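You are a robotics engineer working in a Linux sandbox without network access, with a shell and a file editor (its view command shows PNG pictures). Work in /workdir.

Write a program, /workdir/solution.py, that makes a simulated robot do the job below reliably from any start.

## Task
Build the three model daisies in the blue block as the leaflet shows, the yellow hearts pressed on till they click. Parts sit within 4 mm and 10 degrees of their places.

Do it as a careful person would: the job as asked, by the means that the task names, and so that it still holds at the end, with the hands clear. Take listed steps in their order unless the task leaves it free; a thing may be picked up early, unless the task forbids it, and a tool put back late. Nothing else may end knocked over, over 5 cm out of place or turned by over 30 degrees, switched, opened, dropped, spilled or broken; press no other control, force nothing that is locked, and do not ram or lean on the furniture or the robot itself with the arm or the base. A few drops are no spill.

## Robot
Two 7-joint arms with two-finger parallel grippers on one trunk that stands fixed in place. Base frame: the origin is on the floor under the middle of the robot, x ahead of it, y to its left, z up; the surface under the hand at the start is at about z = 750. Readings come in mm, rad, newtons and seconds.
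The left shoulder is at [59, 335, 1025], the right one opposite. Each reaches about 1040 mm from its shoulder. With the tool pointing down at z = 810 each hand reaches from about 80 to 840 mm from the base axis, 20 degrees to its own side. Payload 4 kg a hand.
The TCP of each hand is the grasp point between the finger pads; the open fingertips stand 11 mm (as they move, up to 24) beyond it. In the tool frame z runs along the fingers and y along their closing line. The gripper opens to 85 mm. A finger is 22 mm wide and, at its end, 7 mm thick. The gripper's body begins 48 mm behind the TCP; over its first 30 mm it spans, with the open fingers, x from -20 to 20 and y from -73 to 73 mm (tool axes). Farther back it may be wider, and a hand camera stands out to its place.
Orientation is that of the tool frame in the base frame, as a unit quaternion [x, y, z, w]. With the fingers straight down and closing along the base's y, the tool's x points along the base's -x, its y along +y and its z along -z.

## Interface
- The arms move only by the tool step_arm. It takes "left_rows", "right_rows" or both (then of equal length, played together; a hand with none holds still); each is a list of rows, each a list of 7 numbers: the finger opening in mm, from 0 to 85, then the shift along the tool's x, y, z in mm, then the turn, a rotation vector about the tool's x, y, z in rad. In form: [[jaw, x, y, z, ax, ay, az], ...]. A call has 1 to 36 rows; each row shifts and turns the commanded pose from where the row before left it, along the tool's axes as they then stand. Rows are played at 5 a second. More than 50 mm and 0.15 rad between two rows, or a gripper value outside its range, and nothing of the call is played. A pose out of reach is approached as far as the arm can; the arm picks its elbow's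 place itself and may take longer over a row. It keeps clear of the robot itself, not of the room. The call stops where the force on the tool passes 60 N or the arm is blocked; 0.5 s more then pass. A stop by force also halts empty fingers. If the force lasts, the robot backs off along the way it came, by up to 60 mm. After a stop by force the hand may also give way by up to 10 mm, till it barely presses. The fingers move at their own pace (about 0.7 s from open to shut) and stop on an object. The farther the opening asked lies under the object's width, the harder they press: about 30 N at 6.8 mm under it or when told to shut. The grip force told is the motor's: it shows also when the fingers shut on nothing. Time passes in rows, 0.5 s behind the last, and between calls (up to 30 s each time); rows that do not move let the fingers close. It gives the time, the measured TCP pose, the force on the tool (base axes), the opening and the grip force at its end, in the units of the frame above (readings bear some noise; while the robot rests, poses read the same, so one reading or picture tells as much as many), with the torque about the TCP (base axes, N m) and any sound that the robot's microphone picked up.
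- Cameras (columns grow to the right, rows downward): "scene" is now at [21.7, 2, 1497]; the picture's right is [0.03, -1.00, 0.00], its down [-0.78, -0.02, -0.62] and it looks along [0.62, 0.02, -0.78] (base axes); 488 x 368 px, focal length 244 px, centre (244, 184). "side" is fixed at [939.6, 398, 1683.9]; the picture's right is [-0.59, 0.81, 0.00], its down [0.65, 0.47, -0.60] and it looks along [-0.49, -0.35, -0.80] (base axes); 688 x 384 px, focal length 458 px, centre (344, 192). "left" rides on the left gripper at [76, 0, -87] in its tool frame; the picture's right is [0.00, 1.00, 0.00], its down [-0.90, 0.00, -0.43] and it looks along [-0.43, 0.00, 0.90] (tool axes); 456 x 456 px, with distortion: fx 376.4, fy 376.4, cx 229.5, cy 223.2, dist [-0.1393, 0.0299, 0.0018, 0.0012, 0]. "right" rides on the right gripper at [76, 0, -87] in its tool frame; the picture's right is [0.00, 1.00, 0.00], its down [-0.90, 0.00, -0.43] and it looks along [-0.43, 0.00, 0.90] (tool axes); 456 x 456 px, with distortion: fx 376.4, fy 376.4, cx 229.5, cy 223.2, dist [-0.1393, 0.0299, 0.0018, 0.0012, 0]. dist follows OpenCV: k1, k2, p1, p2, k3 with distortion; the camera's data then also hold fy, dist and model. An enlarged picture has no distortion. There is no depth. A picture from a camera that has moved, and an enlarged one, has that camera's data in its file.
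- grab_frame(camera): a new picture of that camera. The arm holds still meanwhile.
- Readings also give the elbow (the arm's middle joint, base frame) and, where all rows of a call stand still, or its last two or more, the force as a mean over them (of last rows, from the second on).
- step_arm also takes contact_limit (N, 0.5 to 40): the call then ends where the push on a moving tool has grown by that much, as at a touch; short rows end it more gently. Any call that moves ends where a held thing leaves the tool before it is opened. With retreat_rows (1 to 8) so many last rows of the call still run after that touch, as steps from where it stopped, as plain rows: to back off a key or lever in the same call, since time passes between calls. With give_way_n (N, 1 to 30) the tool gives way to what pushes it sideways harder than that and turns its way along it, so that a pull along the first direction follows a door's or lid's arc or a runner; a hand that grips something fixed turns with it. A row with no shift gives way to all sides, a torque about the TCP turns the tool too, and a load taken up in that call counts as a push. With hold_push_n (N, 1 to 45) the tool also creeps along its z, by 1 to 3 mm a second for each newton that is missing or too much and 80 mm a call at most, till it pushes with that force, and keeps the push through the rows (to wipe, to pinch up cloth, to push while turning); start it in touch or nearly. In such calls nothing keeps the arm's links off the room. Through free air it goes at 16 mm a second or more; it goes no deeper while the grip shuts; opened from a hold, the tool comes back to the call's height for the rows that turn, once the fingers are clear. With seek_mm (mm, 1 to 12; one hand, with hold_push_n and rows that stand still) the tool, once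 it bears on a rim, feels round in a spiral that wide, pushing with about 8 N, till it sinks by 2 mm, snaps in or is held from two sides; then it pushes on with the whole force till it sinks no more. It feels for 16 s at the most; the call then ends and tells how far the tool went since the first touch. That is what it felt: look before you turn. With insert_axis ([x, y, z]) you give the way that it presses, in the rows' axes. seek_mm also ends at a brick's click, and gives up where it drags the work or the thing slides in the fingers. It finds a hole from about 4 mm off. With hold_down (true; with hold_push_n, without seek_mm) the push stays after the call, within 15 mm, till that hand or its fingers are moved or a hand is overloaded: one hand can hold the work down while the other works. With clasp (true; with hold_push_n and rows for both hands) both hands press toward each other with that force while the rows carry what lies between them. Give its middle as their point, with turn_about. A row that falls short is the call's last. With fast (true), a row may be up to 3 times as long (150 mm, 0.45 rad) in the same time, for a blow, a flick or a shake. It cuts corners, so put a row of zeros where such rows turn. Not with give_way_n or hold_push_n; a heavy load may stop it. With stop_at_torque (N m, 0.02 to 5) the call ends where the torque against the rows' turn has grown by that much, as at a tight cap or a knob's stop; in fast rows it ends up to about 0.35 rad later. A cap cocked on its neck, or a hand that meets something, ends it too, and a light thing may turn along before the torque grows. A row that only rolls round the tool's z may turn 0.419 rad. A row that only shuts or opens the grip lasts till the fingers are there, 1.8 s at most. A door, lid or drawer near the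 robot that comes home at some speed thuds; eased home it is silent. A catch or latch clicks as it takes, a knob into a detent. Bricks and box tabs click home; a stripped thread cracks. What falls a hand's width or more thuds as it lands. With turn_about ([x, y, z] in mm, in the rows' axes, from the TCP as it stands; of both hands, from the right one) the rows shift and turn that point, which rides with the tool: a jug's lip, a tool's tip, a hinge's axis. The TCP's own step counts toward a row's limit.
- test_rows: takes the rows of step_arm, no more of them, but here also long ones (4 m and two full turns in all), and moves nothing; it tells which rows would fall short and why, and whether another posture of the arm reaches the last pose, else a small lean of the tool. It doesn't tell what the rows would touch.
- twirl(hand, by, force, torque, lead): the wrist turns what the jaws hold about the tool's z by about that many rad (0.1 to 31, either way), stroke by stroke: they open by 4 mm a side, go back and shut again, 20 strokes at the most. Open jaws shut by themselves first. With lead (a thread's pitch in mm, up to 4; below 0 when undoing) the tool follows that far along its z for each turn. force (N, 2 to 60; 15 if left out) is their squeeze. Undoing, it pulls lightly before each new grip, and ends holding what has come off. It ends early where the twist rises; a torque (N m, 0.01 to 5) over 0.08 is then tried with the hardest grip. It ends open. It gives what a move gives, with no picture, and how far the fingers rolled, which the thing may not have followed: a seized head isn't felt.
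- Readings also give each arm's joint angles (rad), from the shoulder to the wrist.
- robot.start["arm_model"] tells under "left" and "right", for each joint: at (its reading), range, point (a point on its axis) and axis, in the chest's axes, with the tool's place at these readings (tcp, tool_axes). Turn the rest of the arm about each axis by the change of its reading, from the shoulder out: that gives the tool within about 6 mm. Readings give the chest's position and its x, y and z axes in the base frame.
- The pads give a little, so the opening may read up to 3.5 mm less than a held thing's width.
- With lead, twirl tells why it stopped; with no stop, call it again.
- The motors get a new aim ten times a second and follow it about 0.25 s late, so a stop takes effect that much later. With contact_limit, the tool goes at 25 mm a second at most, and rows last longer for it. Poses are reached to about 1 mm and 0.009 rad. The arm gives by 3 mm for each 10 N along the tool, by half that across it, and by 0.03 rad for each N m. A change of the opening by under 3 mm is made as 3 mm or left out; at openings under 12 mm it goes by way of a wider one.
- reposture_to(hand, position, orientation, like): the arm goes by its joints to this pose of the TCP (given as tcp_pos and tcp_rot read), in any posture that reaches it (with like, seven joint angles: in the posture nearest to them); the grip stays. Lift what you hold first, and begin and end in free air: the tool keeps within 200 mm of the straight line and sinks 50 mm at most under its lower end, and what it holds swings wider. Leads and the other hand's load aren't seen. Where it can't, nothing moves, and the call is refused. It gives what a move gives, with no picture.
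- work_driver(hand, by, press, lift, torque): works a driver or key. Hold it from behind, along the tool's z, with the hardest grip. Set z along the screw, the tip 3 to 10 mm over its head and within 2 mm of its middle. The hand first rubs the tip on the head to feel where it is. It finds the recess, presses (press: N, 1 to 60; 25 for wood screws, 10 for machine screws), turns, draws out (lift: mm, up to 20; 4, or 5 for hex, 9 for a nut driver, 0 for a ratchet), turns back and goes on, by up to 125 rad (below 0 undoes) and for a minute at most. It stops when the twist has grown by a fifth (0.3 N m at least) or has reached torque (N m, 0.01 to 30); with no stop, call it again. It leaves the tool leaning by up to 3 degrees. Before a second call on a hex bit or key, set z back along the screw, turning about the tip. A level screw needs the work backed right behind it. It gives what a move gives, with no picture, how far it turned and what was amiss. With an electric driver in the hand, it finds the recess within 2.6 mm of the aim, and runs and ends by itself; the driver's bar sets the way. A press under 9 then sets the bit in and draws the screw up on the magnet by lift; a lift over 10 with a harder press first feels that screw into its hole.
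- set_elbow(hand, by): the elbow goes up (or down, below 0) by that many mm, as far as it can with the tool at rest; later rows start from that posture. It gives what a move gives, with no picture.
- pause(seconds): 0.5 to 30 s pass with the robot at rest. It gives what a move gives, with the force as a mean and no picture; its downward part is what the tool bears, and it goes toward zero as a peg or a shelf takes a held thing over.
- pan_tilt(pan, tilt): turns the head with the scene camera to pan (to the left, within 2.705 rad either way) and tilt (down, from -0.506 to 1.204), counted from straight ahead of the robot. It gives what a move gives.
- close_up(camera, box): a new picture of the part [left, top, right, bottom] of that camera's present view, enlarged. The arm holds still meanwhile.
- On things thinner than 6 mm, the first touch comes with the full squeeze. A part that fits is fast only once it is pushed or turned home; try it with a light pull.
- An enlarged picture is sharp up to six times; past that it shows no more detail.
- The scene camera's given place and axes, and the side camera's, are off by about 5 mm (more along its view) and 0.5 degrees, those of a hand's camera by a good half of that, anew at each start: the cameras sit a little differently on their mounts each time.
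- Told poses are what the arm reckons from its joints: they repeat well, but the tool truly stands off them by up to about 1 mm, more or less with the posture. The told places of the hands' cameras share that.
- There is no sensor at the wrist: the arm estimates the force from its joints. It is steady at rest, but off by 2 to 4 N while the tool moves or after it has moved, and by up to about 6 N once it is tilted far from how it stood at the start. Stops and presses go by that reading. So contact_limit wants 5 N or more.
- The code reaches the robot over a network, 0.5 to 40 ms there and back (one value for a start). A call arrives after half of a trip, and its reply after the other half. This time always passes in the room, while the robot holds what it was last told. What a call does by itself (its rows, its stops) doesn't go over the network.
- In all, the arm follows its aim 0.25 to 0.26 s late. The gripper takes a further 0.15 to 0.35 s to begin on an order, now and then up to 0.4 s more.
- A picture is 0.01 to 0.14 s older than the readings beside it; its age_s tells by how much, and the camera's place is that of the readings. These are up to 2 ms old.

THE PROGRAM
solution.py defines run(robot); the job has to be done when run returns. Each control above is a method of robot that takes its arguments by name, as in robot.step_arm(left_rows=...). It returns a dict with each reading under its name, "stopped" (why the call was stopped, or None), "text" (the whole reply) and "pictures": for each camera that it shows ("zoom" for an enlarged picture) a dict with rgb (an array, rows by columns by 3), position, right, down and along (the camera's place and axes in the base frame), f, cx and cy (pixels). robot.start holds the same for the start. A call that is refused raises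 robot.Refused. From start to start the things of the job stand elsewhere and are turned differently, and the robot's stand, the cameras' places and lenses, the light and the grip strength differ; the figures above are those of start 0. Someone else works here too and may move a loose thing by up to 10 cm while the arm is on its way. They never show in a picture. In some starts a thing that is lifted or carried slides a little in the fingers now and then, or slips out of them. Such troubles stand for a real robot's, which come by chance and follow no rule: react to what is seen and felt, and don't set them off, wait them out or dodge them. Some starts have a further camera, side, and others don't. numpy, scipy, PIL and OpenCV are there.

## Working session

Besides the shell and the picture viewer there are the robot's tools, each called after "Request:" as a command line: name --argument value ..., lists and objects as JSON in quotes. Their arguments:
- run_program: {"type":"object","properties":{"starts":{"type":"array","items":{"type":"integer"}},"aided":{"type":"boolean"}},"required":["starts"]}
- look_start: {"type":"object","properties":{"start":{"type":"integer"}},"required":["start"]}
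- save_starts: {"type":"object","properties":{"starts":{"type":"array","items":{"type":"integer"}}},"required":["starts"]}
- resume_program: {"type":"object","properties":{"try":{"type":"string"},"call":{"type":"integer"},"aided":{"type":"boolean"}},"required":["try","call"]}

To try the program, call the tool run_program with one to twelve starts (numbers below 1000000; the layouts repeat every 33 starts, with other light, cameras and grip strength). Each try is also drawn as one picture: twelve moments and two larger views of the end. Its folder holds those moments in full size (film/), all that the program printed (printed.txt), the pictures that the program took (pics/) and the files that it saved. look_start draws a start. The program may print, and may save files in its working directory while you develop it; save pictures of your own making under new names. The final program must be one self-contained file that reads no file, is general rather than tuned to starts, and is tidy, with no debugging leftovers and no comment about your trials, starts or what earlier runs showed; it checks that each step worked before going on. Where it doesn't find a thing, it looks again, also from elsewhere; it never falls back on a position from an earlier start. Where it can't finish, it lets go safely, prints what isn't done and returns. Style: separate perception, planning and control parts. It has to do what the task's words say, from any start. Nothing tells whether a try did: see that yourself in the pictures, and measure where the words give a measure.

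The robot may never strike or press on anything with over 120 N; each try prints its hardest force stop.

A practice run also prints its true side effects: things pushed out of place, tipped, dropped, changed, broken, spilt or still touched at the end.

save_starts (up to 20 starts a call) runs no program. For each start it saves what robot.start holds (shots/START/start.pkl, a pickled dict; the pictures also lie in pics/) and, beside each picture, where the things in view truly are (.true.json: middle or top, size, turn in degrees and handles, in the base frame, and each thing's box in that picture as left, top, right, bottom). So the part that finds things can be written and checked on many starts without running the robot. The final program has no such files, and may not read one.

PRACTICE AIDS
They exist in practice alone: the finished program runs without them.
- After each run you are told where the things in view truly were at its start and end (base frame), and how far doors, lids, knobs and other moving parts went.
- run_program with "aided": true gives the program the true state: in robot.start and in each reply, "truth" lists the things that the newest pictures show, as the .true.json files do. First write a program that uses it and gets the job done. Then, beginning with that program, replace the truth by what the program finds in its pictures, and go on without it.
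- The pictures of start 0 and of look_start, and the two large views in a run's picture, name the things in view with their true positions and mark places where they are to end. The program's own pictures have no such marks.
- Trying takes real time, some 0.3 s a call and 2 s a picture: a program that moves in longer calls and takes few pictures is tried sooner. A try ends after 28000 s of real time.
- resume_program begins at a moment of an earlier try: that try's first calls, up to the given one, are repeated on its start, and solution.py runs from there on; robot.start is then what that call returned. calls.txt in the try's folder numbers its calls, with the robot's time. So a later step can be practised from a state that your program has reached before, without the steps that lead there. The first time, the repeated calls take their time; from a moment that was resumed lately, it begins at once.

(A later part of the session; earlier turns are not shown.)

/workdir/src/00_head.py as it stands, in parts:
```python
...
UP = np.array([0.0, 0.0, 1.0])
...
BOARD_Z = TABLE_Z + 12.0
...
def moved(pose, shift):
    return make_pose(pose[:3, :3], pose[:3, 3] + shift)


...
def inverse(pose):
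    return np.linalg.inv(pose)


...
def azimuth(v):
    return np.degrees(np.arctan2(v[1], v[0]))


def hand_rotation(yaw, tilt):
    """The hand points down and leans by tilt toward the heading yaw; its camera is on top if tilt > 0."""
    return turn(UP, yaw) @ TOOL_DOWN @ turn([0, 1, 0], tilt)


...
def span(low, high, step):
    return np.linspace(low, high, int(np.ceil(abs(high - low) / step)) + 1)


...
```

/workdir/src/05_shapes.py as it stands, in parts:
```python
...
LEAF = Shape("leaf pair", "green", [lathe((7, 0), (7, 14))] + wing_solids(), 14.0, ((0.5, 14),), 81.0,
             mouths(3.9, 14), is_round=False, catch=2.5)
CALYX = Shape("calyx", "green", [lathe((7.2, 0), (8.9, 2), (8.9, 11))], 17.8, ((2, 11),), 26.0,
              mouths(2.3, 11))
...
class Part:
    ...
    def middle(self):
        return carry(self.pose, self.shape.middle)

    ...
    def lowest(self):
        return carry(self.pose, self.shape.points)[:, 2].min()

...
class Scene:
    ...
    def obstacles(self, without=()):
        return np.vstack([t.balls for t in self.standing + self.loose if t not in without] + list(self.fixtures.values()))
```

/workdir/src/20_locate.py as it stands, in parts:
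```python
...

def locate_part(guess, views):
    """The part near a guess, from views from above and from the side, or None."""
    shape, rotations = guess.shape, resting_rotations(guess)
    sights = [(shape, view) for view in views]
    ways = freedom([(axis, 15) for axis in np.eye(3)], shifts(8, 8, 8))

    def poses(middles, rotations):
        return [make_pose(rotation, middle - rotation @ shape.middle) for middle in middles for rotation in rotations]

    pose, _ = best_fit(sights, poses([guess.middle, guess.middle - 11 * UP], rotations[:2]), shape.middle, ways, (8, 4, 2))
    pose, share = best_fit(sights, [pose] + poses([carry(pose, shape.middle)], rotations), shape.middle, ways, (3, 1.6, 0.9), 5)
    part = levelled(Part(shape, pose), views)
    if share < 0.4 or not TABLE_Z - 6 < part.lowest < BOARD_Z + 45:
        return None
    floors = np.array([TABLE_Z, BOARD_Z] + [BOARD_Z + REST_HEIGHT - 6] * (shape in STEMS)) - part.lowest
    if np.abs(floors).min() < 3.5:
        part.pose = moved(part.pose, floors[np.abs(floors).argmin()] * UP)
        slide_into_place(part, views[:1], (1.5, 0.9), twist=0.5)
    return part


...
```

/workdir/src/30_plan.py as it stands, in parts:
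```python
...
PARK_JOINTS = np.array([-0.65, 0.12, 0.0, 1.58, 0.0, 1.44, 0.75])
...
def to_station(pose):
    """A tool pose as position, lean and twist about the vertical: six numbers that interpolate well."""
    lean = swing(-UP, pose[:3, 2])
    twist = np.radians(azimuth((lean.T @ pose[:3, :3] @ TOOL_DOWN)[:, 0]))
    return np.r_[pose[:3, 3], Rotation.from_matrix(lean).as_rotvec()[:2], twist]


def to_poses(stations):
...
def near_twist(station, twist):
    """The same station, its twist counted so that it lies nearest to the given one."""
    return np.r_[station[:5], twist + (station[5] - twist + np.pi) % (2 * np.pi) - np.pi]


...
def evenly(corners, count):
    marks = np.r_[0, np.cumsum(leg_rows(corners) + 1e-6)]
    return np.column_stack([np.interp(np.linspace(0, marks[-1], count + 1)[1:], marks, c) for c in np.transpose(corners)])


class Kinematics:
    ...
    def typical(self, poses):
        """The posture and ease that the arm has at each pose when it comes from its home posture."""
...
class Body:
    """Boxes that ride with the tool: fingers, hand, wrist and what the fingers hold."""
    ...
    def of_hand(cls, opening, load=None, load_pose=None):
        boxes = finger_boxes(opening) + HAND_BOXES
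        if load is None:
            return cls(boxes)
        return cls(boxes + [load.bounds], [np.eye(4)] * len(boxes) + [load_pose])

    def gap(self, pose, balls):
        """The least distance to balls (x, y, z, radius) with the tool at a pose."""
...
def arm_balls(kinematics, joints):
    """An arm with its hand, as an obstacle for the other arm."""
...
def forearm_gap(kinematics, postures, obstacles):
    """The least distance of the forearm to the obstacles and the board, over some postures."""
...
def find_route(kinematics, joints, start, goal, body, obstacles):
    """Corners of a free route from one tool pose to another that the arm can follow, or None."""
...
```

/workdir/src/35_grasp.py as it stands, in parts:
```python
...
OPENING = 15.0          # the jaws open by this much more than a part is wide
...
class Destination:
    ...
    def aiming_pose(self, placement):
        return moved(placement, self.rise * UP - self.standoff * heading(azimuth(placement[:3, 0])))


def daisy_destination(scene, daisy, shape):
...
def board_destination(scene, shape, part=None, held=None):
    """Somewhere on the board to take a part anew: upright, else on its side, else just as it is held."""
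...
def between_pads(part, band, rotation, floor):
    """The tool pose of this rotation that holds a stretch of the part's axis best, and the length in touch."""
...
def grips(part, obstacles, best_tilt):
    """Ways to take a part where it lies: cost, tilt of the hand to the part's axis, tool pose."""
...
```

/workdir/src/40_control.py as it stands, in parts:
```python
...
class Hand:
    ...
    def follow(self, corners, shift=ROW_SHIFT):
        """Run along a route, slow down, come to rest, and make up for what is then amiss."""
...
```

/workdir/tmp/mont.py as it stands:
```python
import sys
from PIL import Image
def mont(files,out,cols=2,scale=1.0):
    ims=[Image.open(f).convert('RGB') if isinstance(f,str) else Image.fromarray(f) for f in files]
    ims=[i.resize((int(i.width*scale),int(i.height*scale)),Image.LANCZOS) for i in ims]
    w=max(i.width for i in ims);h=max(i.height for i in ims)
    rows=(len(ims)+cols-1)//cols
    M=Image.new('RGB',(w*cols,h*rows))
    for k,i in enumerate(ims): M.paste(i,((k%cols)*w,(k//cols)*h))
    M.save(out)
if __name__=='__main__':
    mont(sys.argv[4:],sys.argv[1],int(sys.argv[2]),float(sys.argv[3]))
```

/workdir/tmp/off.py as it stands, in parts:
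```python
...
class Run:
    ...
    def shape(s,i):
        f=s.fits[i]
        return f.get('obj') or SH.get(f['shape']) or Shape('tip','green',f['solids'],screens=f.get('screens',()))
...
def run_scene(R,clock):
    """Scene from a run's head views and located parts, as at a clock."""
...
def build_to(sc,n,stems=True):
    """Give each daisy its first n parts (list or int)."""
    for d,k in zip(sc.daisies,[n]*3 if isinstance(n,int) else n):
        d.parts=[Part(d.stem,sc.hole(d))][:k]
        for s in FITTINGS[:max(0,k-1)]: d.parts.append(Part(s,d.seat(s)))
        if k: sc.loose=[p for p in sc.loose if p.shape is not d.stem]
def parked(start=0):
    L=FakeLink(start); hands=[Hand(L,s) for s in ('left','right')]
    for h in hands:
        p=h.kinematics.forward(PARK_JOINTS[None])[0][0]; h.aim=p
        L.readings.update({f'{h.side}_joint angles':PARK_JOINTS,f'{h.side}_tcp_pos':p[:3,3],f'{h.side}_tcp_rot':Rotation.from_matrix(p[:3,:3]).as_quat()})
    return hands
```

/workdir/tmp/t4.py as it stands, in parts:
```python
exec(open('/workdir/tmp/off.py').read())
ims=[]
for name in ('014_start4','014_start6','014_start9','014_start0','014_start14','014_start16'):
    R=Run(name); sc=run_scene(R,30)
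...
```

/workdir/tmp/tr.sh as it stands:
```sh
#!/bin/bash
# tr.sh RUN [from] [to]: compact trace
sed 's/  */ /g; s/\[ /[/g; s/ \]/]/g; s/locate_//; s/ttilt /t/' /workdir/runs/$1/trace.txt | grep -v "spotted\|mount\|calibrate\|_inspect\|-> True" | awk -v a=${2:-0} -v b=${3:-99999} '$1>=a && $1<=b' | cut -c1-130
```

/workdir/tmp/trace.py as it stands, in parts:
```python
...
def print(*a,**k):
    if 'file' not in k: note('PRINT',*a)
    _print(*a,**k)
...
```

View /workdir/tmp/show.png

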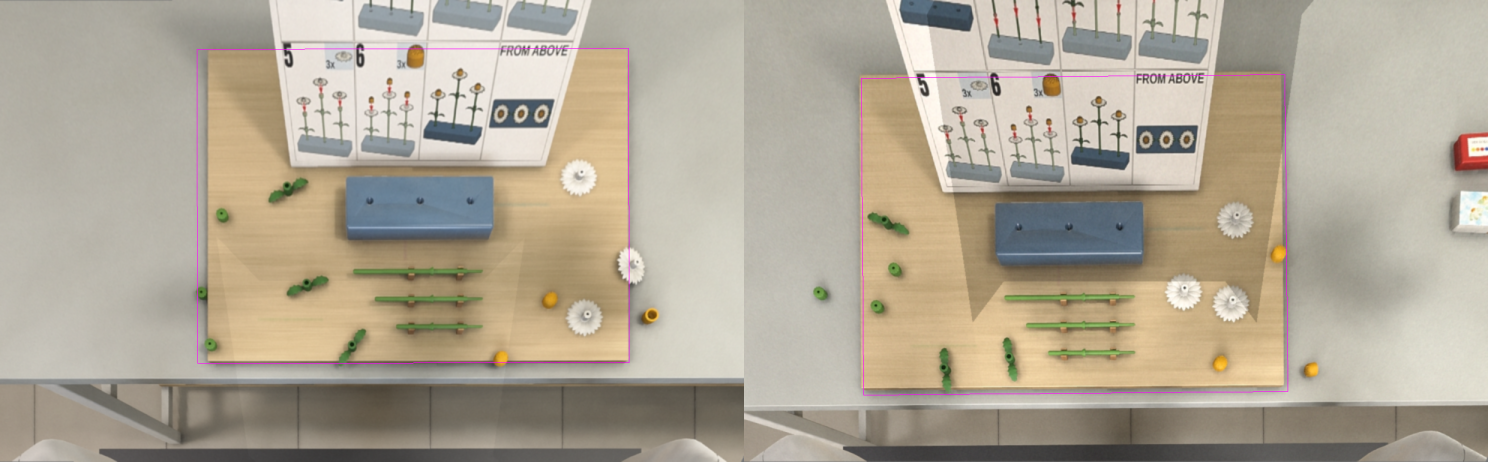

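```bash
cd /workdir; cat > tmp/t1.py <<'E'
exec(open('/workdir/tmp/off.py').read())
def why(hand,shape,lp,dest,sc):
    holding=Body.of_hand(shape.width,shape,lp); empty=[Body.of_hand(shape.width+e) for e in (0,OPENING)]
    poses=dest.poses@inverse(lp); falls=np.array([max(0.0,BOARD_Z+1.5-empty[0].lowest(p)) for p in poses]); poses[:,2,3]+=falls
    post,ease=hand.kinematics.typical(np.array([*poses,*map(dest.aiming_pose,poses)])); ease=ease.reshape(2,-1)
    others=sc.obstacles(without=dest.hosts); hosts=np.vstack([h.balls for h in dest.hosts]+[np.zeros((0,4))])
    for i in np.argsort(-ease.min(0))[:2]:
        way=[moved(poses[i],h*UP) for h in span(0,dest.rise,22)]+[dest.aiming_pose(poses[i])]
        print('   ',hand.side,'yaw %.0f'%azimuth(-poses[i][:3,0]),'fall %.1f'%falls[i],'ease',ease[:,i],post[i],'gap',[round(min(b.gap(p,others) for b in (holding,empty[1]))) for p in way],'host %.1f'%min(b.gap(p,hosts) for p in way for b in empty),'fore %.0f'%forearm_gap(hand.kinematics,post[i][None],others))
R=Run('014_start6'); sc=run_scene(R,320); build_to(sc,[2,1,1]); hands=parked(6); d=sc.daisies[2]
for tilt in (33,14):
  lp=inverse(between_pads(Part(LEAF,np.eye(4)),LEAF.bands[0],hand_rotation(0,tilt),-99)[0]); print('leaf',tilt)
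  for h in hands: why(h,LEAF,lp,daisy_destination(sc,d,LEAF),sc)
R=Run('014_start9'); sc=run_scene(R,550); build_to(sc,2); hands=parked(9)
part=Part(CALYX,[f for f in R.fits if f['name']=='locate_part' and f['clock']>600][0]['after']); sc.loose=[p for p in sc.loose if p.middle[0]>250]
G=grips(part,sc.obstacles(),33); dest=board_destination(sc,CALYX); dest.poses=dest.poses[dest.poses[:,2,2]>.9]
for c,t,p in G:
    e=[h.kinematics.typical(p[None])[1][0] for h in hands]; print('calyx',t,'%.1f'%c,np.round(e,2),'tool z',p[:3,2])
    if t in(52,-45,-55): why(hands[np.argmax(e)],CALYX,inverse(p)@part.pose,dest,sc)
E
python3 tmp/t1.py
```

```text
leaf 33
    left yaw 90 fall 0.0 ease [1. 1.] [-0.07  0.73 -0.69  1.72 -0.15  0.56  1.27] gap [-20, -7, -7, 9, 24, 40, -8] host 1.1 fore 140
    left yaw -90 fall 0.0 ease [ 0.79 -1.  ] [ 1.04  1.09  0.53  0.78 -0.03  1.72 -2.25] gap [39, 37, 37, 39, 39, 40, 40] host 1.1 fore 144
    right yaw -90 fall 0.0 ease [1. 1.] [-0.12  0.72 -0.7   1.75 -0.16  0.57  1.31] gap [39, 37, 37, 39, 39, 40, 40] host 1.1 fore 202
    right yaw 90 fall 0.0 ease [ 0.97 -0.39] [ 1.04  1.05  0.54  0.88 -0.02  1.66 -2.23] gap [-20, -7, -7, 9, 24, 40, -8] host 1.1 fore 140
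leaf 14
    left yaw 90 fall 0.0 ease [1. 1.] [ 0.28  0.69 -0.46  1.52  0.12  0.85  0.88] gap [3, 7, 15, 31, 39, 40, -8] host -7.4 fore 157
    left yaw -90 fall 0.0 ease [1.   0.87] [ 0.98  0.85  0.46  1.16 -0.15  1.34 -2.15] gap [10, 28, 37, 39, 39, 40, 40] host -7.4 fore 140
    right yaw 90 fall 0.0 ease [1. 1.] [ 0.97  0.82  0.47  1.23 -0.14  1.3  -2.13] gap [3, 7, 15, 31, 39, 40, -8] host -7.4 fore 141
    right yaw -90 fall 0.0 ease [1. 1.] [ 0.23  0.67 -0.47  1.56  0.11  0.83  0.91] gap [10, 28, 37, 39, 39, 40, 40] host -7.4 fore 206
calyx 110 5.5 [-0.19  1.  ] tool z [ 0.3  -0.17 -0.94]
calyx 122 6.4 [-1.38  1.  ] tool z [ 0.46 -0.27 -0.85]
calyx 135 7.6 [-2.94  1.  ] tool z [ 0.61 -0.35 -0.71]
calyx 147 8.3 [-4.6  0.8] tool z [ 0.73 -0.42 -0.54]
calyx -122 11.1 [-2.16  1.  ] tool z [ 0.46 -0.27 -0.85]
calyx -135 12.3 [-4.1  1. ] tool z [ 0.61 -0.35 -0.71]
```

```bash
cd /workdir
cat > tmp/t1.py <<'E'
exec(open('/workdir/tmp/off.py').read())
R=Run('014_start16'); sc=run_scene(R,510); build_to(sc,[3,2,2]); hands=parked(16); h=hands[0]
a=[l for l in R.log if l['clock']<509][-1]; b=[l for l in R.log if l['clock']<524][-1]
sc.loose=[p for p in sc.loose if p.shape is not LEAF and np.linalg.norm(p.middle[:2]-a['pose'][:2,3])>20]
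obs=np.vstack([sc.obstacles(),arm_balls(hands[1].kinematics,PARK_JOINTS)]); body=Body.of_hand(17)
s,g=to_station(a['aim']),to_station(b['aim']); print(s,g,a['joints'],b['joints'])
r=find_route(h.kinematics,a['joints'],a['aim'],b['aim'],body,obs); print(r)
route=np.array([s,near_twist(g,s[5])]); P,e=h.kinematics.follow(a['joints'],to_poses(evenly(route,10))[None]); print(P[0],e)
import collections
for name in ('014_start0','014_start16','014_start9'):
    R=Run(name); print(name,[round(l['clock']) for l in R.log if 'line_up' in l['ctx'] and abs(l['pose'][1,3])>540 and l['rows']>5], 'max z',[round(l['pose'][2,3]) for l in R.log if 'line_up' in l['ctx']][:0])
E
python3 tmp/t1.py; for s in 0 4 6 9 14 16; do tmp/tr.sh 014_start$s | awk '/add /{n=$4} /slide_home|feel TOUCH|-> False/{c[n]++} / fit /{f[n]++} END{for(k in f) printf "%s fits %d touches %d; ",k,f[k],c[k]; print ""}'; done
```

```text
[448.19 260.37 835.26   0.58  -0.01  -1.58] [ 501.37 -170.87  983.26    0.15   -0.53   -2.88] [ 1.22  0.99  1.15  1.85 -0.4   0.96 -1.55] [ 0.99  0.83 -0.23  0.95  0.73  1.34 -1.57]
None
[[ 1.28  0.95  1.14  1.8  -0.37  1.   -1.52]
 [ 1.33  0.91  1.13  1.74 -0.35  1.02 -1.48]
 [ 1.38  0.88  1.1   1.68 -0.33  1.05 -1.45]
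 [ 1.41  0.86  1.08  1.61 -0.31  1.07 -1.41]
 [ 1.43  0.84  1.05  1.53 -0.29  1.09 -1.36]
 [ 1.45  0.84  1.02  1.44 -0.27  1.11 -1.31]
 [ 1.46  0.85  0.99  1.34 -0.26  1.13 -1.26]
 [ 1.46  0.86  0.97  1.24 -0.24  1.16 -1.21]
 [ 1.45  0.89  0.94  1.12 -0.22  1.18 -1.15]
 [ 1.44  0.92  0.91  0.98 -0.2   1.22 -1.09]] [[1. 1. 1. 1. 1. 1. 1. 1. 1. 1.]]
014_start0 [] max z []
014_start16 [514] max z []
014_start9 [] max z []
calyx fits 4 touches 3; tall fits 1 touches 1; petal fits 3 touches 3; short fits 1 touches 1; leaf fits 4 touches 5; medium fits 1 touches 1; heart fits 3 touches 3; 
calyx fits 2 touches 2; tall fits 1 touches 1; petal fits 2 touches 4; short fits 1 touches 5; leaf fits 4 touches 5; medium fits 1 touches 1; heart fits 2 touches 2; 
calyx fits 2 touches 13; tall fits 1 touches 1; petal fits 2 touches 2; short fits 1 touches 1; leaf fits 2 touches 2; medium fits 1 touches 1; heart fits 2 touches 2; 
calyx fits 2 touches 2; tall fits 1 touches 1; petal fits 2 touches 2; short fits 1 touches 1; leaf fits 3 touches 3; medium fits 1 touches 1; heart fits 2 touches 2; 
calyx fits 4 touches 3; tall fits 1 touches 1; petal fits 3 touches 12; short fits 1 touches 1; leaf fits 3 touches 3; medium fits 1 touches 1; heart fits 10 touches 2; 
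calyx fits 3 touches 2; tall fits 1 touches 1; petal fits 9 touches 16; short fits 1 touches 1; leaf fits 3 touches 3; medium fits 1 touches 1; heart fits 1 touches 1; 
```

```bash
cd /workdir && wc -l src/*.py && cat src/00_head.py src/05_shapes.py
```

```text
  109 src/00_head.py
  221 src/05_shapes.py
  180 src/10_view.py
  161 src/15_survey.py
  152 src/20_locate.py
  237 src/30_plan.py
  232 src/35_grasp.py
  182 src/40_control.py
   78 src/45_crew.py
  183 src/50_lookout.py
  271 src/60_job.py
 2006 total
"""Build three model daisies in the blue block: stems, leaf pairs, calyxes, petal rings, hearts.

Lengths are in mm, poses are 4 x 4 matrices in the base frame. A part's own frame has its origin in
the middle of its underside and z along its hole or shaft.
The file has five parts: geometry, perception, planning, control and the job itself.
"""
import contextlib
import itertools
from dataclasses import dataclass, field

import cv2
import numpy as np
from scipy.linalg import block_diag
from scipy.spatial.transform import Rotation

# ======================================================================================================
# Geometry
# ======================================================================================================

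UP = np.array([0.0, 0.0, 1.0])
TOOL_DOWN = np.diag([-1.0, 1.0, -1.0])
TABLE_Z = 750.0
BOARD_Z = TABLE_Z + 12.0


class Setback(Exception):
    """A step didn't work; the caller may look again and retry."""


class Lost(Setback):
    """A thing can't be found, however one looks."""


def unit(v):
    return np.asarray(v, float) / np.linalg.norm(v)


def turn(axis, degrees):
    return Rotation.from_rotvec(unit(axis) * np.radians(degrees)).as_matrix()


def make_pose(rotation=None, position=(0.0, 0.0, 0.0)):
    pose = np.eye(4)
    if rotation is not None:
        pose[:3, :3] = rotation
    pose[:3, 3] = position
    return pose


def moved(pose, shift):
    return make_pose(pose[:3, :3], pose[:3, 3] + shift)


def carry(pose, points):
    """Points given in a pose's frame, expressed in the frame that the pose is given in."""
    return np.asarray(points, float) @ pose[:3, :3].T + pose[:3, 3]


def turned(pose, rotation, pivot):
    return make_pose(rotation, pivot - rotation @ pivot) @ pose


def spun(pose, degrees):
    """A pose turned about its own z by each of some angles."""
    return np.array([pose @ make_pose(turn(UP, d)) for d in degrees])


def inverse(pose):
    return np.linalg.inv(pose)


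def angle_between(a, b):
    return np.degrees(np.arctan2(np.linalg.norm(np.cross(a, b)), np.dot(a, b)))


def swing(a, b):
    """The shortest rotation that takes direction a to direction b."""
    axis = np.cross(a, b)
    if np.linalg.norm(axis) < 1e-9:
        axis = np.cross(a, [0.6, 0.8, 0.0])
    return turn(axis, angle_between(a, b))


def heading(degrees):
    return np.array([np.cos(np.radians(degrees)), np.sin(np.radians(degrees)), 0.0])


def azimuth(v):
    return np.degrees(np.arctan2(v[1], v[0]))


def hand_rotation(yaw, tilt):
    """The hand points down and leans by tilt toward the heading yaw; its camera is on top if tilt > 0."""
    return turn(UP, yaw) @ TOOL_DOWN @ turn([0, 1, 0], tilt)


def grid(*axes):
    return np.array(list(itertools.product(*axes)), float)


def span(low, high, step):
    return np.linspace(low, high, int(np.ceil(abs(high - low) / step)) + 1)


CAMERA_MOUNT = make_pose(np.array([[0, 1, 0], [-0.9024, 0, -0.4309], [-0.4309, 0, 0.9024]]).T, [76.3, 0, -87])
PAD_HALF, PAD_TIP, PAD_BACK = 11.0, 24.3, -13.2     # finger pads in the tool frame, jaws nearly shut
PAD_MIDDLE = np.array([0.0, 0.0, PAD_TIP - 9])      # about where a held part touches them


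# ======================================================================================================
# The kit
# ======================================================================================================

HOLE_DEPTH = 27.5
LEAN = 0.042            # a stem has play in its hole and leans by up to this slope


def lathe(*profile, sides=36):
    """The corners of a convex turned solid, from (radius, z) pairs."""
    return np.array([r * heading(a) + z * UP for r, z in profile for a in np.arange(sides) * 360 / sides])


def balls(points, radius):
    """Obstacles are kept as balls: rows of x, y, z and radius."""
    points = np.reshape(points, (-1, 3))
    return np.c_[points, np.full(len(points), float(radius))]


def rod(a, b, radius):
    """Balls along a line."""
    count = int(np.linalg.norm(np.subtract(b, a)) / max(3.0, 0.6 * radius)) + 2
    return balls(np.linspace(a, b, count), radius)


@dataclass(eq=False)
class Shape:
    """A kind of thing, made up of convex solids."""
    name: str
    colour: str
    solids: list
    width: float = 0.0                          # between the pads
    bands: tuple = ()                           # stretches of the axis that the pads may hold
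    seat: float = 0.0                           # how far its underside ends under the stem's tip
    marks: tuple = ()                           # dark patches on it: their corners, and the way that they face
    screens: tuple = ()                         # solids that hide its outline or have its colour
    finger_floor: float = -np.inf               # the fingers must stay this far over its underside
    ragged: float = 0.0                         # how far its true outline strays from that of the solids
    swell: float = 0.4                          # how much wider or narrower it may look
    is_round: bool = True
    leeway: float = 6.0                         # it may be let go within this height of its seat
    catch: float = 1.2                          # it finds its way onto its place from this far aside

    def __post_init__(self):
        self.points = np.vstack(self.solids)
        self.bounds = (self.points.min(0), self.points.max(0))
        self.height = self.bounds[1][2]
        self.radius = np.linalg.norm(self.points[:, :2], axis=1).max()
        self.middle = UP * self.height / 2
        self.entry = self.seat or HOLE_DEPTH    # how far it slides from where it first meets its place


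def mouths(radius, height):
    return (lathe((radius, height)), UP), (lathe((radius + 0.3, 0)), -UP)


def wing_solids():
    """Both wings of a leaf pair, in short slices; each rib is distance from the hub's axis, half width, z."""
    ribs = [(6, 3.2, 2.8), (10, 3.9, 5.2), (13.4, 6.4, 6.9), (17, 6.0, 7.9), (20.7, 8.1, 8.2), (24, 6.2, 7.9),
            (27.9, 7.7, 6.8), (31, 4.8, 5.3), (35, 4.2, 3.1), (37.2, 1.0, 1.6)]
    sections = [grid([x], (-w, w), (z - 0.5, z + 0.5)) for x, w, z in ribs]
    return [np.vstack(pair) * (side, 1, 1) for side in (1, -1) for pair in zip(sections, sections[1:])]


def stem_shape(size, length):
    shoulder, collar = length - CALYX.seat, length - LEAF.seat
    solids = [lathe((2.0, 0), (3.5, 2), (3.5, shoulder), sides=24),
              lathe((3.5, collar - 6.5), (6, collar - 2), (6, collar), sides=24),
              lathe((2, shoulder), (2, length - 2), (1.1, length), sides=24)]
    spots = [spot for spot in (length - 60, length - 139) if 60 < spot < 125]
    stem = Shape(f"{size} stem", "green", solids, 7.0, tuple((spot - 14, spot + 14) for spot in spots),
                 leeway=13.0, catch=3.5)
    stem.middle = UP * shoulder / 2
    return stem


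LEAF = Shape("leaf pair", "green", [lathe((7, 0), (7, 14))] + wing_solids(), 14.0, ((0.5, 14),), 81.0,
             mouths(3.9, 14), is_round=False, catch=2.5)
CALYX = Shape("calyx", "green", [lathe((7.2, 0), (8.9, 2), (8.9, 11))], 17.8, ((2, 11),), 26.0,
              mouths(2.3, 11))
RING = Shape("petal ring", "white", [lathe((28.7, 1), (28.7, 2.5)), lathe((6.5, 0), (6.5, 12))], 13.0, ((3, 12),), 15.0,
             mouths(2.3, 12), finger_floor=4.3, ragged=1.8)
HEART = Shape("heart", "yellow", [lathe((11, 0), (11, 10.5), (9.7, 13), (6.5, 15), (0, 16))], 22.0, ((0, 11),), 11.0,
              ((lathe((7.7, 0)), -UP),), finger_floor=1.5, catch=2.0)
FITTINGS = (LEAF, CALYX, RING, HEART)           # in the leaflet's order
STEMS = (stem_shape("short", 141), stem_shape("tall", 211), stem_shape("medium", 176))
HOLES = (80.0, 0.0, -80.0)                      # along the block, from its left end: one for each of STEMS
BLOCK = Shape("block", "blue", [np.vstack([grid((-118 + a, 118 - a), (-42 + b, 42 - b), (c, 34 - c))
                                           for a, b, c in ((0, 3, 3), (3, 0, 3), (3, 3, 0), (1.3, 1.3, 1.3))])],
              marks=[(lathe((6.0, 34)) + (along, 0, 0), UP) for along in HOLES], swell=1.5, is_round=False)
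LEAFLET_LEAN = make_pose(turn((1, 0, 0), 27))
LEAFLET = Shape("leaflet", "white", [carry(LEAFLET_LEAN, grid((-213, 213), (-1, 0), (0, 290)))])
REST_HEIGHT, REST_PLACES = 16.0, (36, 114)      # a stem lies this high over the board, on rests this far from its tip


@dataclass(eq=False)
class Part:
    shape: Shape
    pose: np.ndarray

    @property
    def middle(self):
        return carry(self.pose, self.shape.middle)

    @property
    def tilt(self):
        return angle_between(self.pose[:3, 2], UP)

    @property
    def lowest(self):
        return carry(self.pose, self.shape.points)[:, 2].min()

    @property
    def balls(self):
        shape = self.shape
        if shape in STEMS:
            collar = shape.height - LEAF.seat - 3
            local = [rod(3.5 * UP, (shape.height - CALYX.seat - 2) * UP, 3.5), balls(collar * UP, 6),
                     rod((shape.height - CALYX.seat) * UP, (shape.height - 2) * UP, 2)]
        elif shape is BLOCK:
            local = [balls(grid(span(-114, 114, 7), span(-38, 38, 7), [30]), 4)]
        elif shape is LEAFLET:
            props = [(x, y, z) for x, y, z in grid((-165, 165), span(-140, -35, 25), span(15, 215, 25)) if z < -2 * y - 45]
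            local = [balls(carry(LEAFLET_LEAN, grid(span(-209, 209, 11), [-4], span(4, 286, 11))), 7), balls(props, 20)]
        elif shape is RING:
            local = [balls(lathe(*((r, 1) for r in (10, 15, 20, 25, 29))), 2), balls(5.5 * UP, 6.5)]
        elif shape is LEAF:
            local = [balls(shape.points, 0.5)]
        else:
            local = [balls(lathe((shape.radius - 3, 3), (shape.radius - 3, shape.height - 3), sides=10), 3)]
        local = np.vstack(local)
        return np.c_[carry(self.pose, local[:, :3]), local[:, 3]]


def swollen(solids, margin):
    return [(solid[:, None] + margin * np.vstack([np.eye(3), -np.eye(3)])).reshape(-1, 3) for solid in solids]


def rest_balls(stem):
    """The two rests under a lying stem."""
    frames = [make_pose(turn(UP, azimuth(stem.pose[:3, 2])), (*carry(stem.pose, (stem.shape.height - d) * UP)[:2], BOARD_Z))
              for d in REST_PLACES]
    return np.vstack([balls(carry(frame, grid((-2, 2), (-10, -5, 5, 10), (8, 15))), 3) for frame in frames])


@dataclass(eq=False)
class Daisy:
    """One of the three flowers: its hole and the parts that it has so far, the stem first."""
    stem: Shape
    along: float
    parts: list = field(default_factory=list)
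    has_clicked: bool = False

    @property
    def shapes(self):
        return (self.stem,) + FITTINGS

    def has(self, shape):
        return any(part.shape is shape for part in self.parts)

    def seat(self, shape):
        """The pose of a fitting that sits in its place, but for its turn about the stem."""
        return self.parts[0].pose @ make_pose(None, (self.stem.height - shape.seat) * UP)

    def leaning(self, foot, point):
        """The move that takes the stem's foot to one place and leans it through another."""
        pose = self.parts[0].pose
        return make_pose(swing(pose[:3, 2], point - foot) @ pose[:3, :3], foot) @ inverse(pose)

    def leanings(self, foot, step):
        """Moves to all the leans that the stem may have, with its tip a step apart."""
        tips = grid(*[span(-LEAN * self.stem.height, LEAN * self.stem.height, step)] * 2, [self.stem.height])
        return [self.leaning(foot, foot + tip) for tip in tips]

    def move(self, change):
        for part in self.parts:
            part.pose = change @ part.pose


class Scene:
    """What is known of the things on the table."""

    def __init__(self):
        self.block = self.board = self.leaflet = None
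        self.loose = []
        self.daisies = [Daisy(stem, along) for stem, along in zip(STEMS, HOLES)]
        self.fixtures = {"stand": np.vstack([rod((60, side * 330, 740), (60, side * 330, 1000), 62) for side in (1, -1)]
                                            + [rod((0, 0, 740), (0, 0, 1560), 60)])}

    def hole(self, daisy):
        """The pose of a stem that stands in the daisy's hole."""
        return self.block.pose @ make_pose(None, (daisy.along, 0, BLOCK.height - HOLE_DEPTH))

    def foot(self, daisy):
        return self.hole(daisy)[:3, 3]

    def leaf_turn(self, pose):
        """By how many degrees a leaf pair is turned from the block's length."""
        return (azimuth(pose[:3, 0]) - azimuth(self.block.pose[:3, 0]) + 90) % 180 - 90

    def move_block(self, pose):
        self.block = self.block or Part(BLOCK, pose)
        for daisy in self.daisies:
            daisy.move(pose @ inverse(self.block.pose))
        self.block.pose = pose

    def remove(self, part):
        for parts in [self.loose] + [daisy.parts for daisy in self.daisies]:
            if part in parts:
                parts.remove(part)

    @property
    def standing(self):
        """The block, what is built in it, and the leaflet."""
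        things = [self.block, self.leaflet] + [part for daisy in self.daisies for part in daisy.parts]
        return [thing for thing in things if thing is not None]

    def obstacles(self, without=()):
        return np.vstack([t.balls for t in self.standing + self.loose if t not in without] + list(self.fixtures.values()))
```

```bash
cd /workdir && cat src/60_job.py
```

```text
# ======================================================================================================
# The job
# ======================================================================================================

ATTEMPTS = 9
AWKWARD = 7.0           # a transfer that costs more is made easier by laying the part down elsewhere first
TOUCH, FIRMEST = 8.0, 48.0      # newtons
AIMS = np.array([(0, 0, 0), (0, 0, 0), (1, 0, 0), (-1, 0, 0), (0, 1, 0), (0, -1, 0), (2, 0, 0), (-2, 0, 0)])
FEELERS = [np.zeros(3)] + [radius * heading(yaw) for radius in (0.9, 1.8) for yaw in np.array([0, 180, 120, 300, 240, 60]) + 33 * radius]


class Builder:
    """Takes parts and puts them on the daisies."""

    def __init__(self, robot):
        self.link, self.scene = Link(robot), Scene()
        self.crew = Crew(self.link, self.scene)
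        self.lookout = Lookout(self.crew)
        self.is_upset = False

    def prepare(self):
        for hand in self.crew.hands:
            hand.glide(moved(hand.aim, max(0.0, SAFE_Z - hand.aim[2, 3]) * UP), 30)
        for hand in self.crew.hands:
            self.crew.park(hand)
            self.lookout.calibrate(hand)
        for attempt in range(4):
            with contextlib.suppress(Setback):
                return self.lookout.survey(by_hands=attempt % 2 == 1, anew=True)
        raise Lost("the block on its board isn't to be found")

    def grip(self, part, transfer, hover):
        """Look at a part from so high over it, go down and close the fingers on it."""
        hand, shape = transfer.hand, part.shape
        self.crew.make_way(hand)
        hand.set_jaw(shape.width + OPENING)
        grip = part.pose @ inverse(transfer.load_pose)
        way = way_up(grip)
        self.crew.travel(hand, moved(grip, hover * way))
        self.lookout.check_part(hand, part, carry(grip, PAD_MIDDLE))
        grip = part.pose @ inverse(transfer.load_pose)
        if not hand.creep(grip, way, (24, 14)):
            hand.feel(grip, TOUCH, 3.0)
        short = (inverse(hand.pose) @ grip)[:3, 3]
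        if np.linalg.norm(short) > 3.5:
            raise Setback(f"something is in the way to the {shape.name}")
        hand.take(shape, moved(transfer.load_pose, short * (1, 0, 1)))

    def pick(self, part, transfer):
        hand, grip = transfer.hand, part.pose @ inverse(transfer.load_pose)
        lift = 45.0 if part in self.scene.loose else part.shape.entry + 14
        self.lookout.misses.append(part.middle)
        try:
            self.grip(part, transfer, max(HOVER, lift - 7))
            self.scene.remove(part)
            self.lookout.misses.pop()
        finally:
            hand.back_off(grip, lift)
        self.lookout.check_load(hand)

    def _placement(self, hand, destination):
        best = best_placement(hand, hand.load, hand.load_pose, destination, self.scene, strict=False)
        if best is None:
            raise Setback(f"the {hand.side} hand can't bring the {hand.load.name} there")
        return best[1]

    def set_down(self, hand, destination):
        placement = self._placement(hand, destination)
        self.crew.travel(hand, destination.aiming_pose(placement))
        self.lookout.check_load(hand)
        part = Part(hand.load, placement @ hand.load_pose)
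        sink = min(part.lowest, Body.of_hand(hand.width).lowest(placement) - 1) - BOARD_Z
        hand.feel(moved(placement, -sink * UP), TOUCH)
        hand.let_go()
        self.scene.loose.append(Part(part.shape, moved(part.pose, (BOARD_Z - part.lowest) * UP)))
        hand.glide(moved(hand.aim, 45 * UP))

    def line_up(self, hand, daisy):
        """Bring the held part over its place till the camera agrees. Returns the tool pose in which it is seated."""
        host = daisy.parts[0] if daisy.parts else self.scene.block
        for _ in range(3):
            destination = daisy_destination(self.scene, daisy, hand.load)
            placement = self._placement(hand, destination)
            self.crew.travel(hand, destination.aiming_pose(placement))
            place = inverse(host.pose) @ placement @ hand.load_pose
            if not self.lookout.check_load(hand):
                break
            seated = self.lookout.check_place(hand, daisy) @ place @ inverse(hand.load_pose)
            if angle_between(seated[:3, 2], placement[:3, 2]) < 6 and np.linalg.norm((seated - placement)[:3, 3]) < 12:
                return seated
        raise Setback(f"the {hand.load.name} has shifted in the fingers")

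    def slide_home(self, hand, seated, axis):
        """Lower the held part by feel, and feel round where it catches. Returns whether it came to bear on its seat."""
        shape = hand.load
        narrows = shape.entry - CALYX.seat * (shape is LEAF)

        def height():
            return (hand.pose[:3, 3] - seated[:3, 3]) @ axis

        hand.glide(moved(seated, (shape.entry + 12) * axis))
        if hand.creep(seated, axis, narrows + np.array([9, 6, 3.5])):
            return False
        for offset in FEELERS:
            if offset.any():
                hand.glide(moved(seated, offset + (height() + 3) * axis), 2.0)
            if not hand.feel(moved(seated, offset - 10 * axis), TOUCH, 2.0):
                return False
            if not shape.leeway < height() < shape.entry - 5:
                break
        return abs(height()) < shape.leeway

    def fit(self, hand, daisy):
        """Put the held part in its place, let go and draw back. Where it misses, aim a little to each side."""
        shape = hand.load
        for aside in AIMS:
            seated = self.line_up(hand, daisy)
            seated = moved(seated, shape.catch * turn(UP, azimuth(seated[:3, 0])) @ aside)
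            part = Part(shape, seated @ hand.load_pose)
            axis, clicks = part.pose[:3, 2], self.link.clicks
            try:
                if self.slide_home(hand, seated, axis) or self.link.clicks > clicks:
                    hand.let_go()
                    daisy.parts.append(part)
                    daisy.has_clicked = shape is HEART and self.link.clicks > clicks
                    return
            finally:
                if shape in STEMS and hand.load is None:
                    hand.glide(moved(hand.aim, -45 * hand.aim[:3, 2]))
                else:
                    hand.glide(moved(seated, (shape.entry + 12) * axis))
        raise Setback(f"the {shape.name} doesn't go on")

    def deliver(self, part, daisy, may_relay):
        """Bring a part to its daisy, or, where it lies badly for that, to a better place on the board."""
        hands, scene = self.crew.hands, self.scene
        transfer = plan_transfer(hands, part, daisy_destination(scene, daisy, part.shape), scene)
        if transfer is None or may_relay and transfer.cost > AWKWARD:
            spots = board_destination(scene, part.shape, part)
            relay = plan_transfer(hands, part, spots, scene)
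            if relay:
                self.pick(part, relay)
                return self.set_down(relay.hand, spots)
        if transfer is None:
            self.lookout.misses.append(part.middle)
            raise Setback(f"there is no way to take the {part.shape.name}")
        self.pick(part, transfer)
        return self.fit(transfer.hand, daisy)

    def press(self, daisy):
        """Push a heart down with the shut fingertips, harder and harder till it clicks."""
        hand, pose = plan_press(self.crew.hands, daisy, self.scene)
        self.crew.make_way(hand)
        hand.set_jaw(0)
        self.crew.travel(hand, moved(pose, 25 * UP))
        try:
            hand.creep(pose, UP, (15, 9, 4))
            clicks, idle, goal = self.link.clicks, hand.force[2], moved(pose, -2 * UP)
            while not daisy.has_clicked and hand.force[2] - idle < FIRMEST and (pose - goal)[2, 3] < 55:
                drift = (hand.pose - pose)[:3, 3]
                if drift[2] < -9:
                    raise Setback("the fingertips found no heart to press")
                goal = moved(goal, -4 * UP - 0.5 * drift * (1, 1, 0))
                hand.push(goal)
                daisy.has_clicked = self.link.clicks > clicks
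        finally:
            hand.glide(moved(pose, 25 * UP), 8)

    def confirm(self, daisy, may_redo):
        """Whether a daisy's newest part sits right. If it doesn't, it is put on anew or sought on the table."""
        part = daisy.parts[-1]
        pose = self.lookout.check_fitted(daisy, part)
        if pose is None:
            spare = sum(not other.has(part.shape) for other in self.scene.daisies if part.shape in other.shapes)
            self.lookout.survey()
            if sum(other.shape is part.shape for other in self.scene.loose) > spare:
                self.scene.remove(part)
                return False
            return True
        too_high = (pose - part.pose)[2, 3] > 4
        askew = part.shape is LEAF and abs(self.scene.leaf_turn(pose)) > 6
        if (too_high or askew) and may_redo and not daisy.has_clicked:
            part.pose = pose
            self.deliver(part, daisy, may_relay=False)
            return False
        if part.shape is LEAF:
            part.pose = moved(pose, (part.pose - pose)[2, 3] * UP)
        return True

    def true_up(self, daisy):
        """See that a finished daisy stands upright with its leaves along the block; else set it so by its heart."""
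        leaf, heart = daisy.parts[1], daisy.parts[-1]
        for attempt in range(5):
            with contextlib.suppress(Setback):
                poses = [self.lookout.check_fitted(daisy, part) for part in (leaf, heart)]
                if poses[0] is not None:
                    leaf.pose = spun(leaf.pose, [self.scene.leaf_turn(poses[0]) - self.scene.leaf_turn(leaf.pose)])[0]
                aside = np.linalg.norm((heart.middle - self.scene.foot(daisy))[:2])
                is_true = aside < 3.2 and abs(self.scene.leaf_turn(leaf.pose)) < 6
                if is_true or attempt == 4:
                    return is_true
                transfer, change = plan_truing(self.crew.hands, daisy, self.scene)
                hand, grip = transfer.hand, heart.pose @ inverse(transfer.load_pose)
                try:
                    self.grip(heart, transfer, HOVER)
                    hand.glide(change @ hand.aim, 2.0)
                    daisy.move(change)
                    hand.let_go()
                finally:
                    hand.back_off(grip, 30)
        return False

    def recover(self):
        """After a setback: lay down what a hand still holds and look at everything anew."""
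        for hand in self.crew.hands:
            if hand.is_holding:
                self.set_down(hand, board_destination(self.scene, hand.load, held=hand.pose @ hand.load_pose))
            hand.load = None
        self.lookout.survey()
        self.is_upset = False

    def add(self, daisy, shape):
        """Give a daisy its next part. Returns whether that worked."""
        for attempt in range(ATTEMPTS):
            try:
                if self.is_upset:
                    self.recover()
                if not daisy.has(shape):
                    self.deliver(self.lookout.find(shape), daisy, may_relay=attempt < 2)
                if daisy.has(shape) and self.confirm(daisy, may_redo=attempt < ATTEMPTS - 3):
                    if shape is HEART and not daisy.has_clicked:
                        self.press(daisy)
                    if shape is not HEART or daisy.has_clicked:
                        return True
            except Lost as loss:
                print(loss)
                return False
            except Setback as setback:
                print(f"Trying again: {setback}")
                self.is_upset = True
        return False

    def finish(self):
        if any(hand.load for hand in self.crew.hands):
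            with contextlib.suppress(Setback):
                self.recover()
        with contextlib.suppress(Setback):
            self.crew.make_way()


def run(robot):
    builder = Builder(robot)
    daisies = sorted(builder.scene.daisies, key=lambda daisy: daisy.stem.height)
    undone = {}
    try:
        builder.prepare()
    except Setback as setback:
        print(f"Nothing is built: {setback}")
        return
    for step in range(1 + len(FITTINGS)):
        for daisy in daisies:
            if daisy not in undone and not builder.add(daisy, daisy.shapes[step]):
                undone[daisy] = daisy.shapes[step]
    for daisy in daisies:
        if daisy not in undone and not builder.true_up(daisy):
            print(f"The daisy with the {daisy.stem.name} may not stand quite true.")
    builder.finish()
    for daisy, shape in undone.items():
        print(f"Not done: the daisy with the {daisy.stem.name}, from the {shape.name} on.")
    if not undone:
        print("All three daisies are built.")
```

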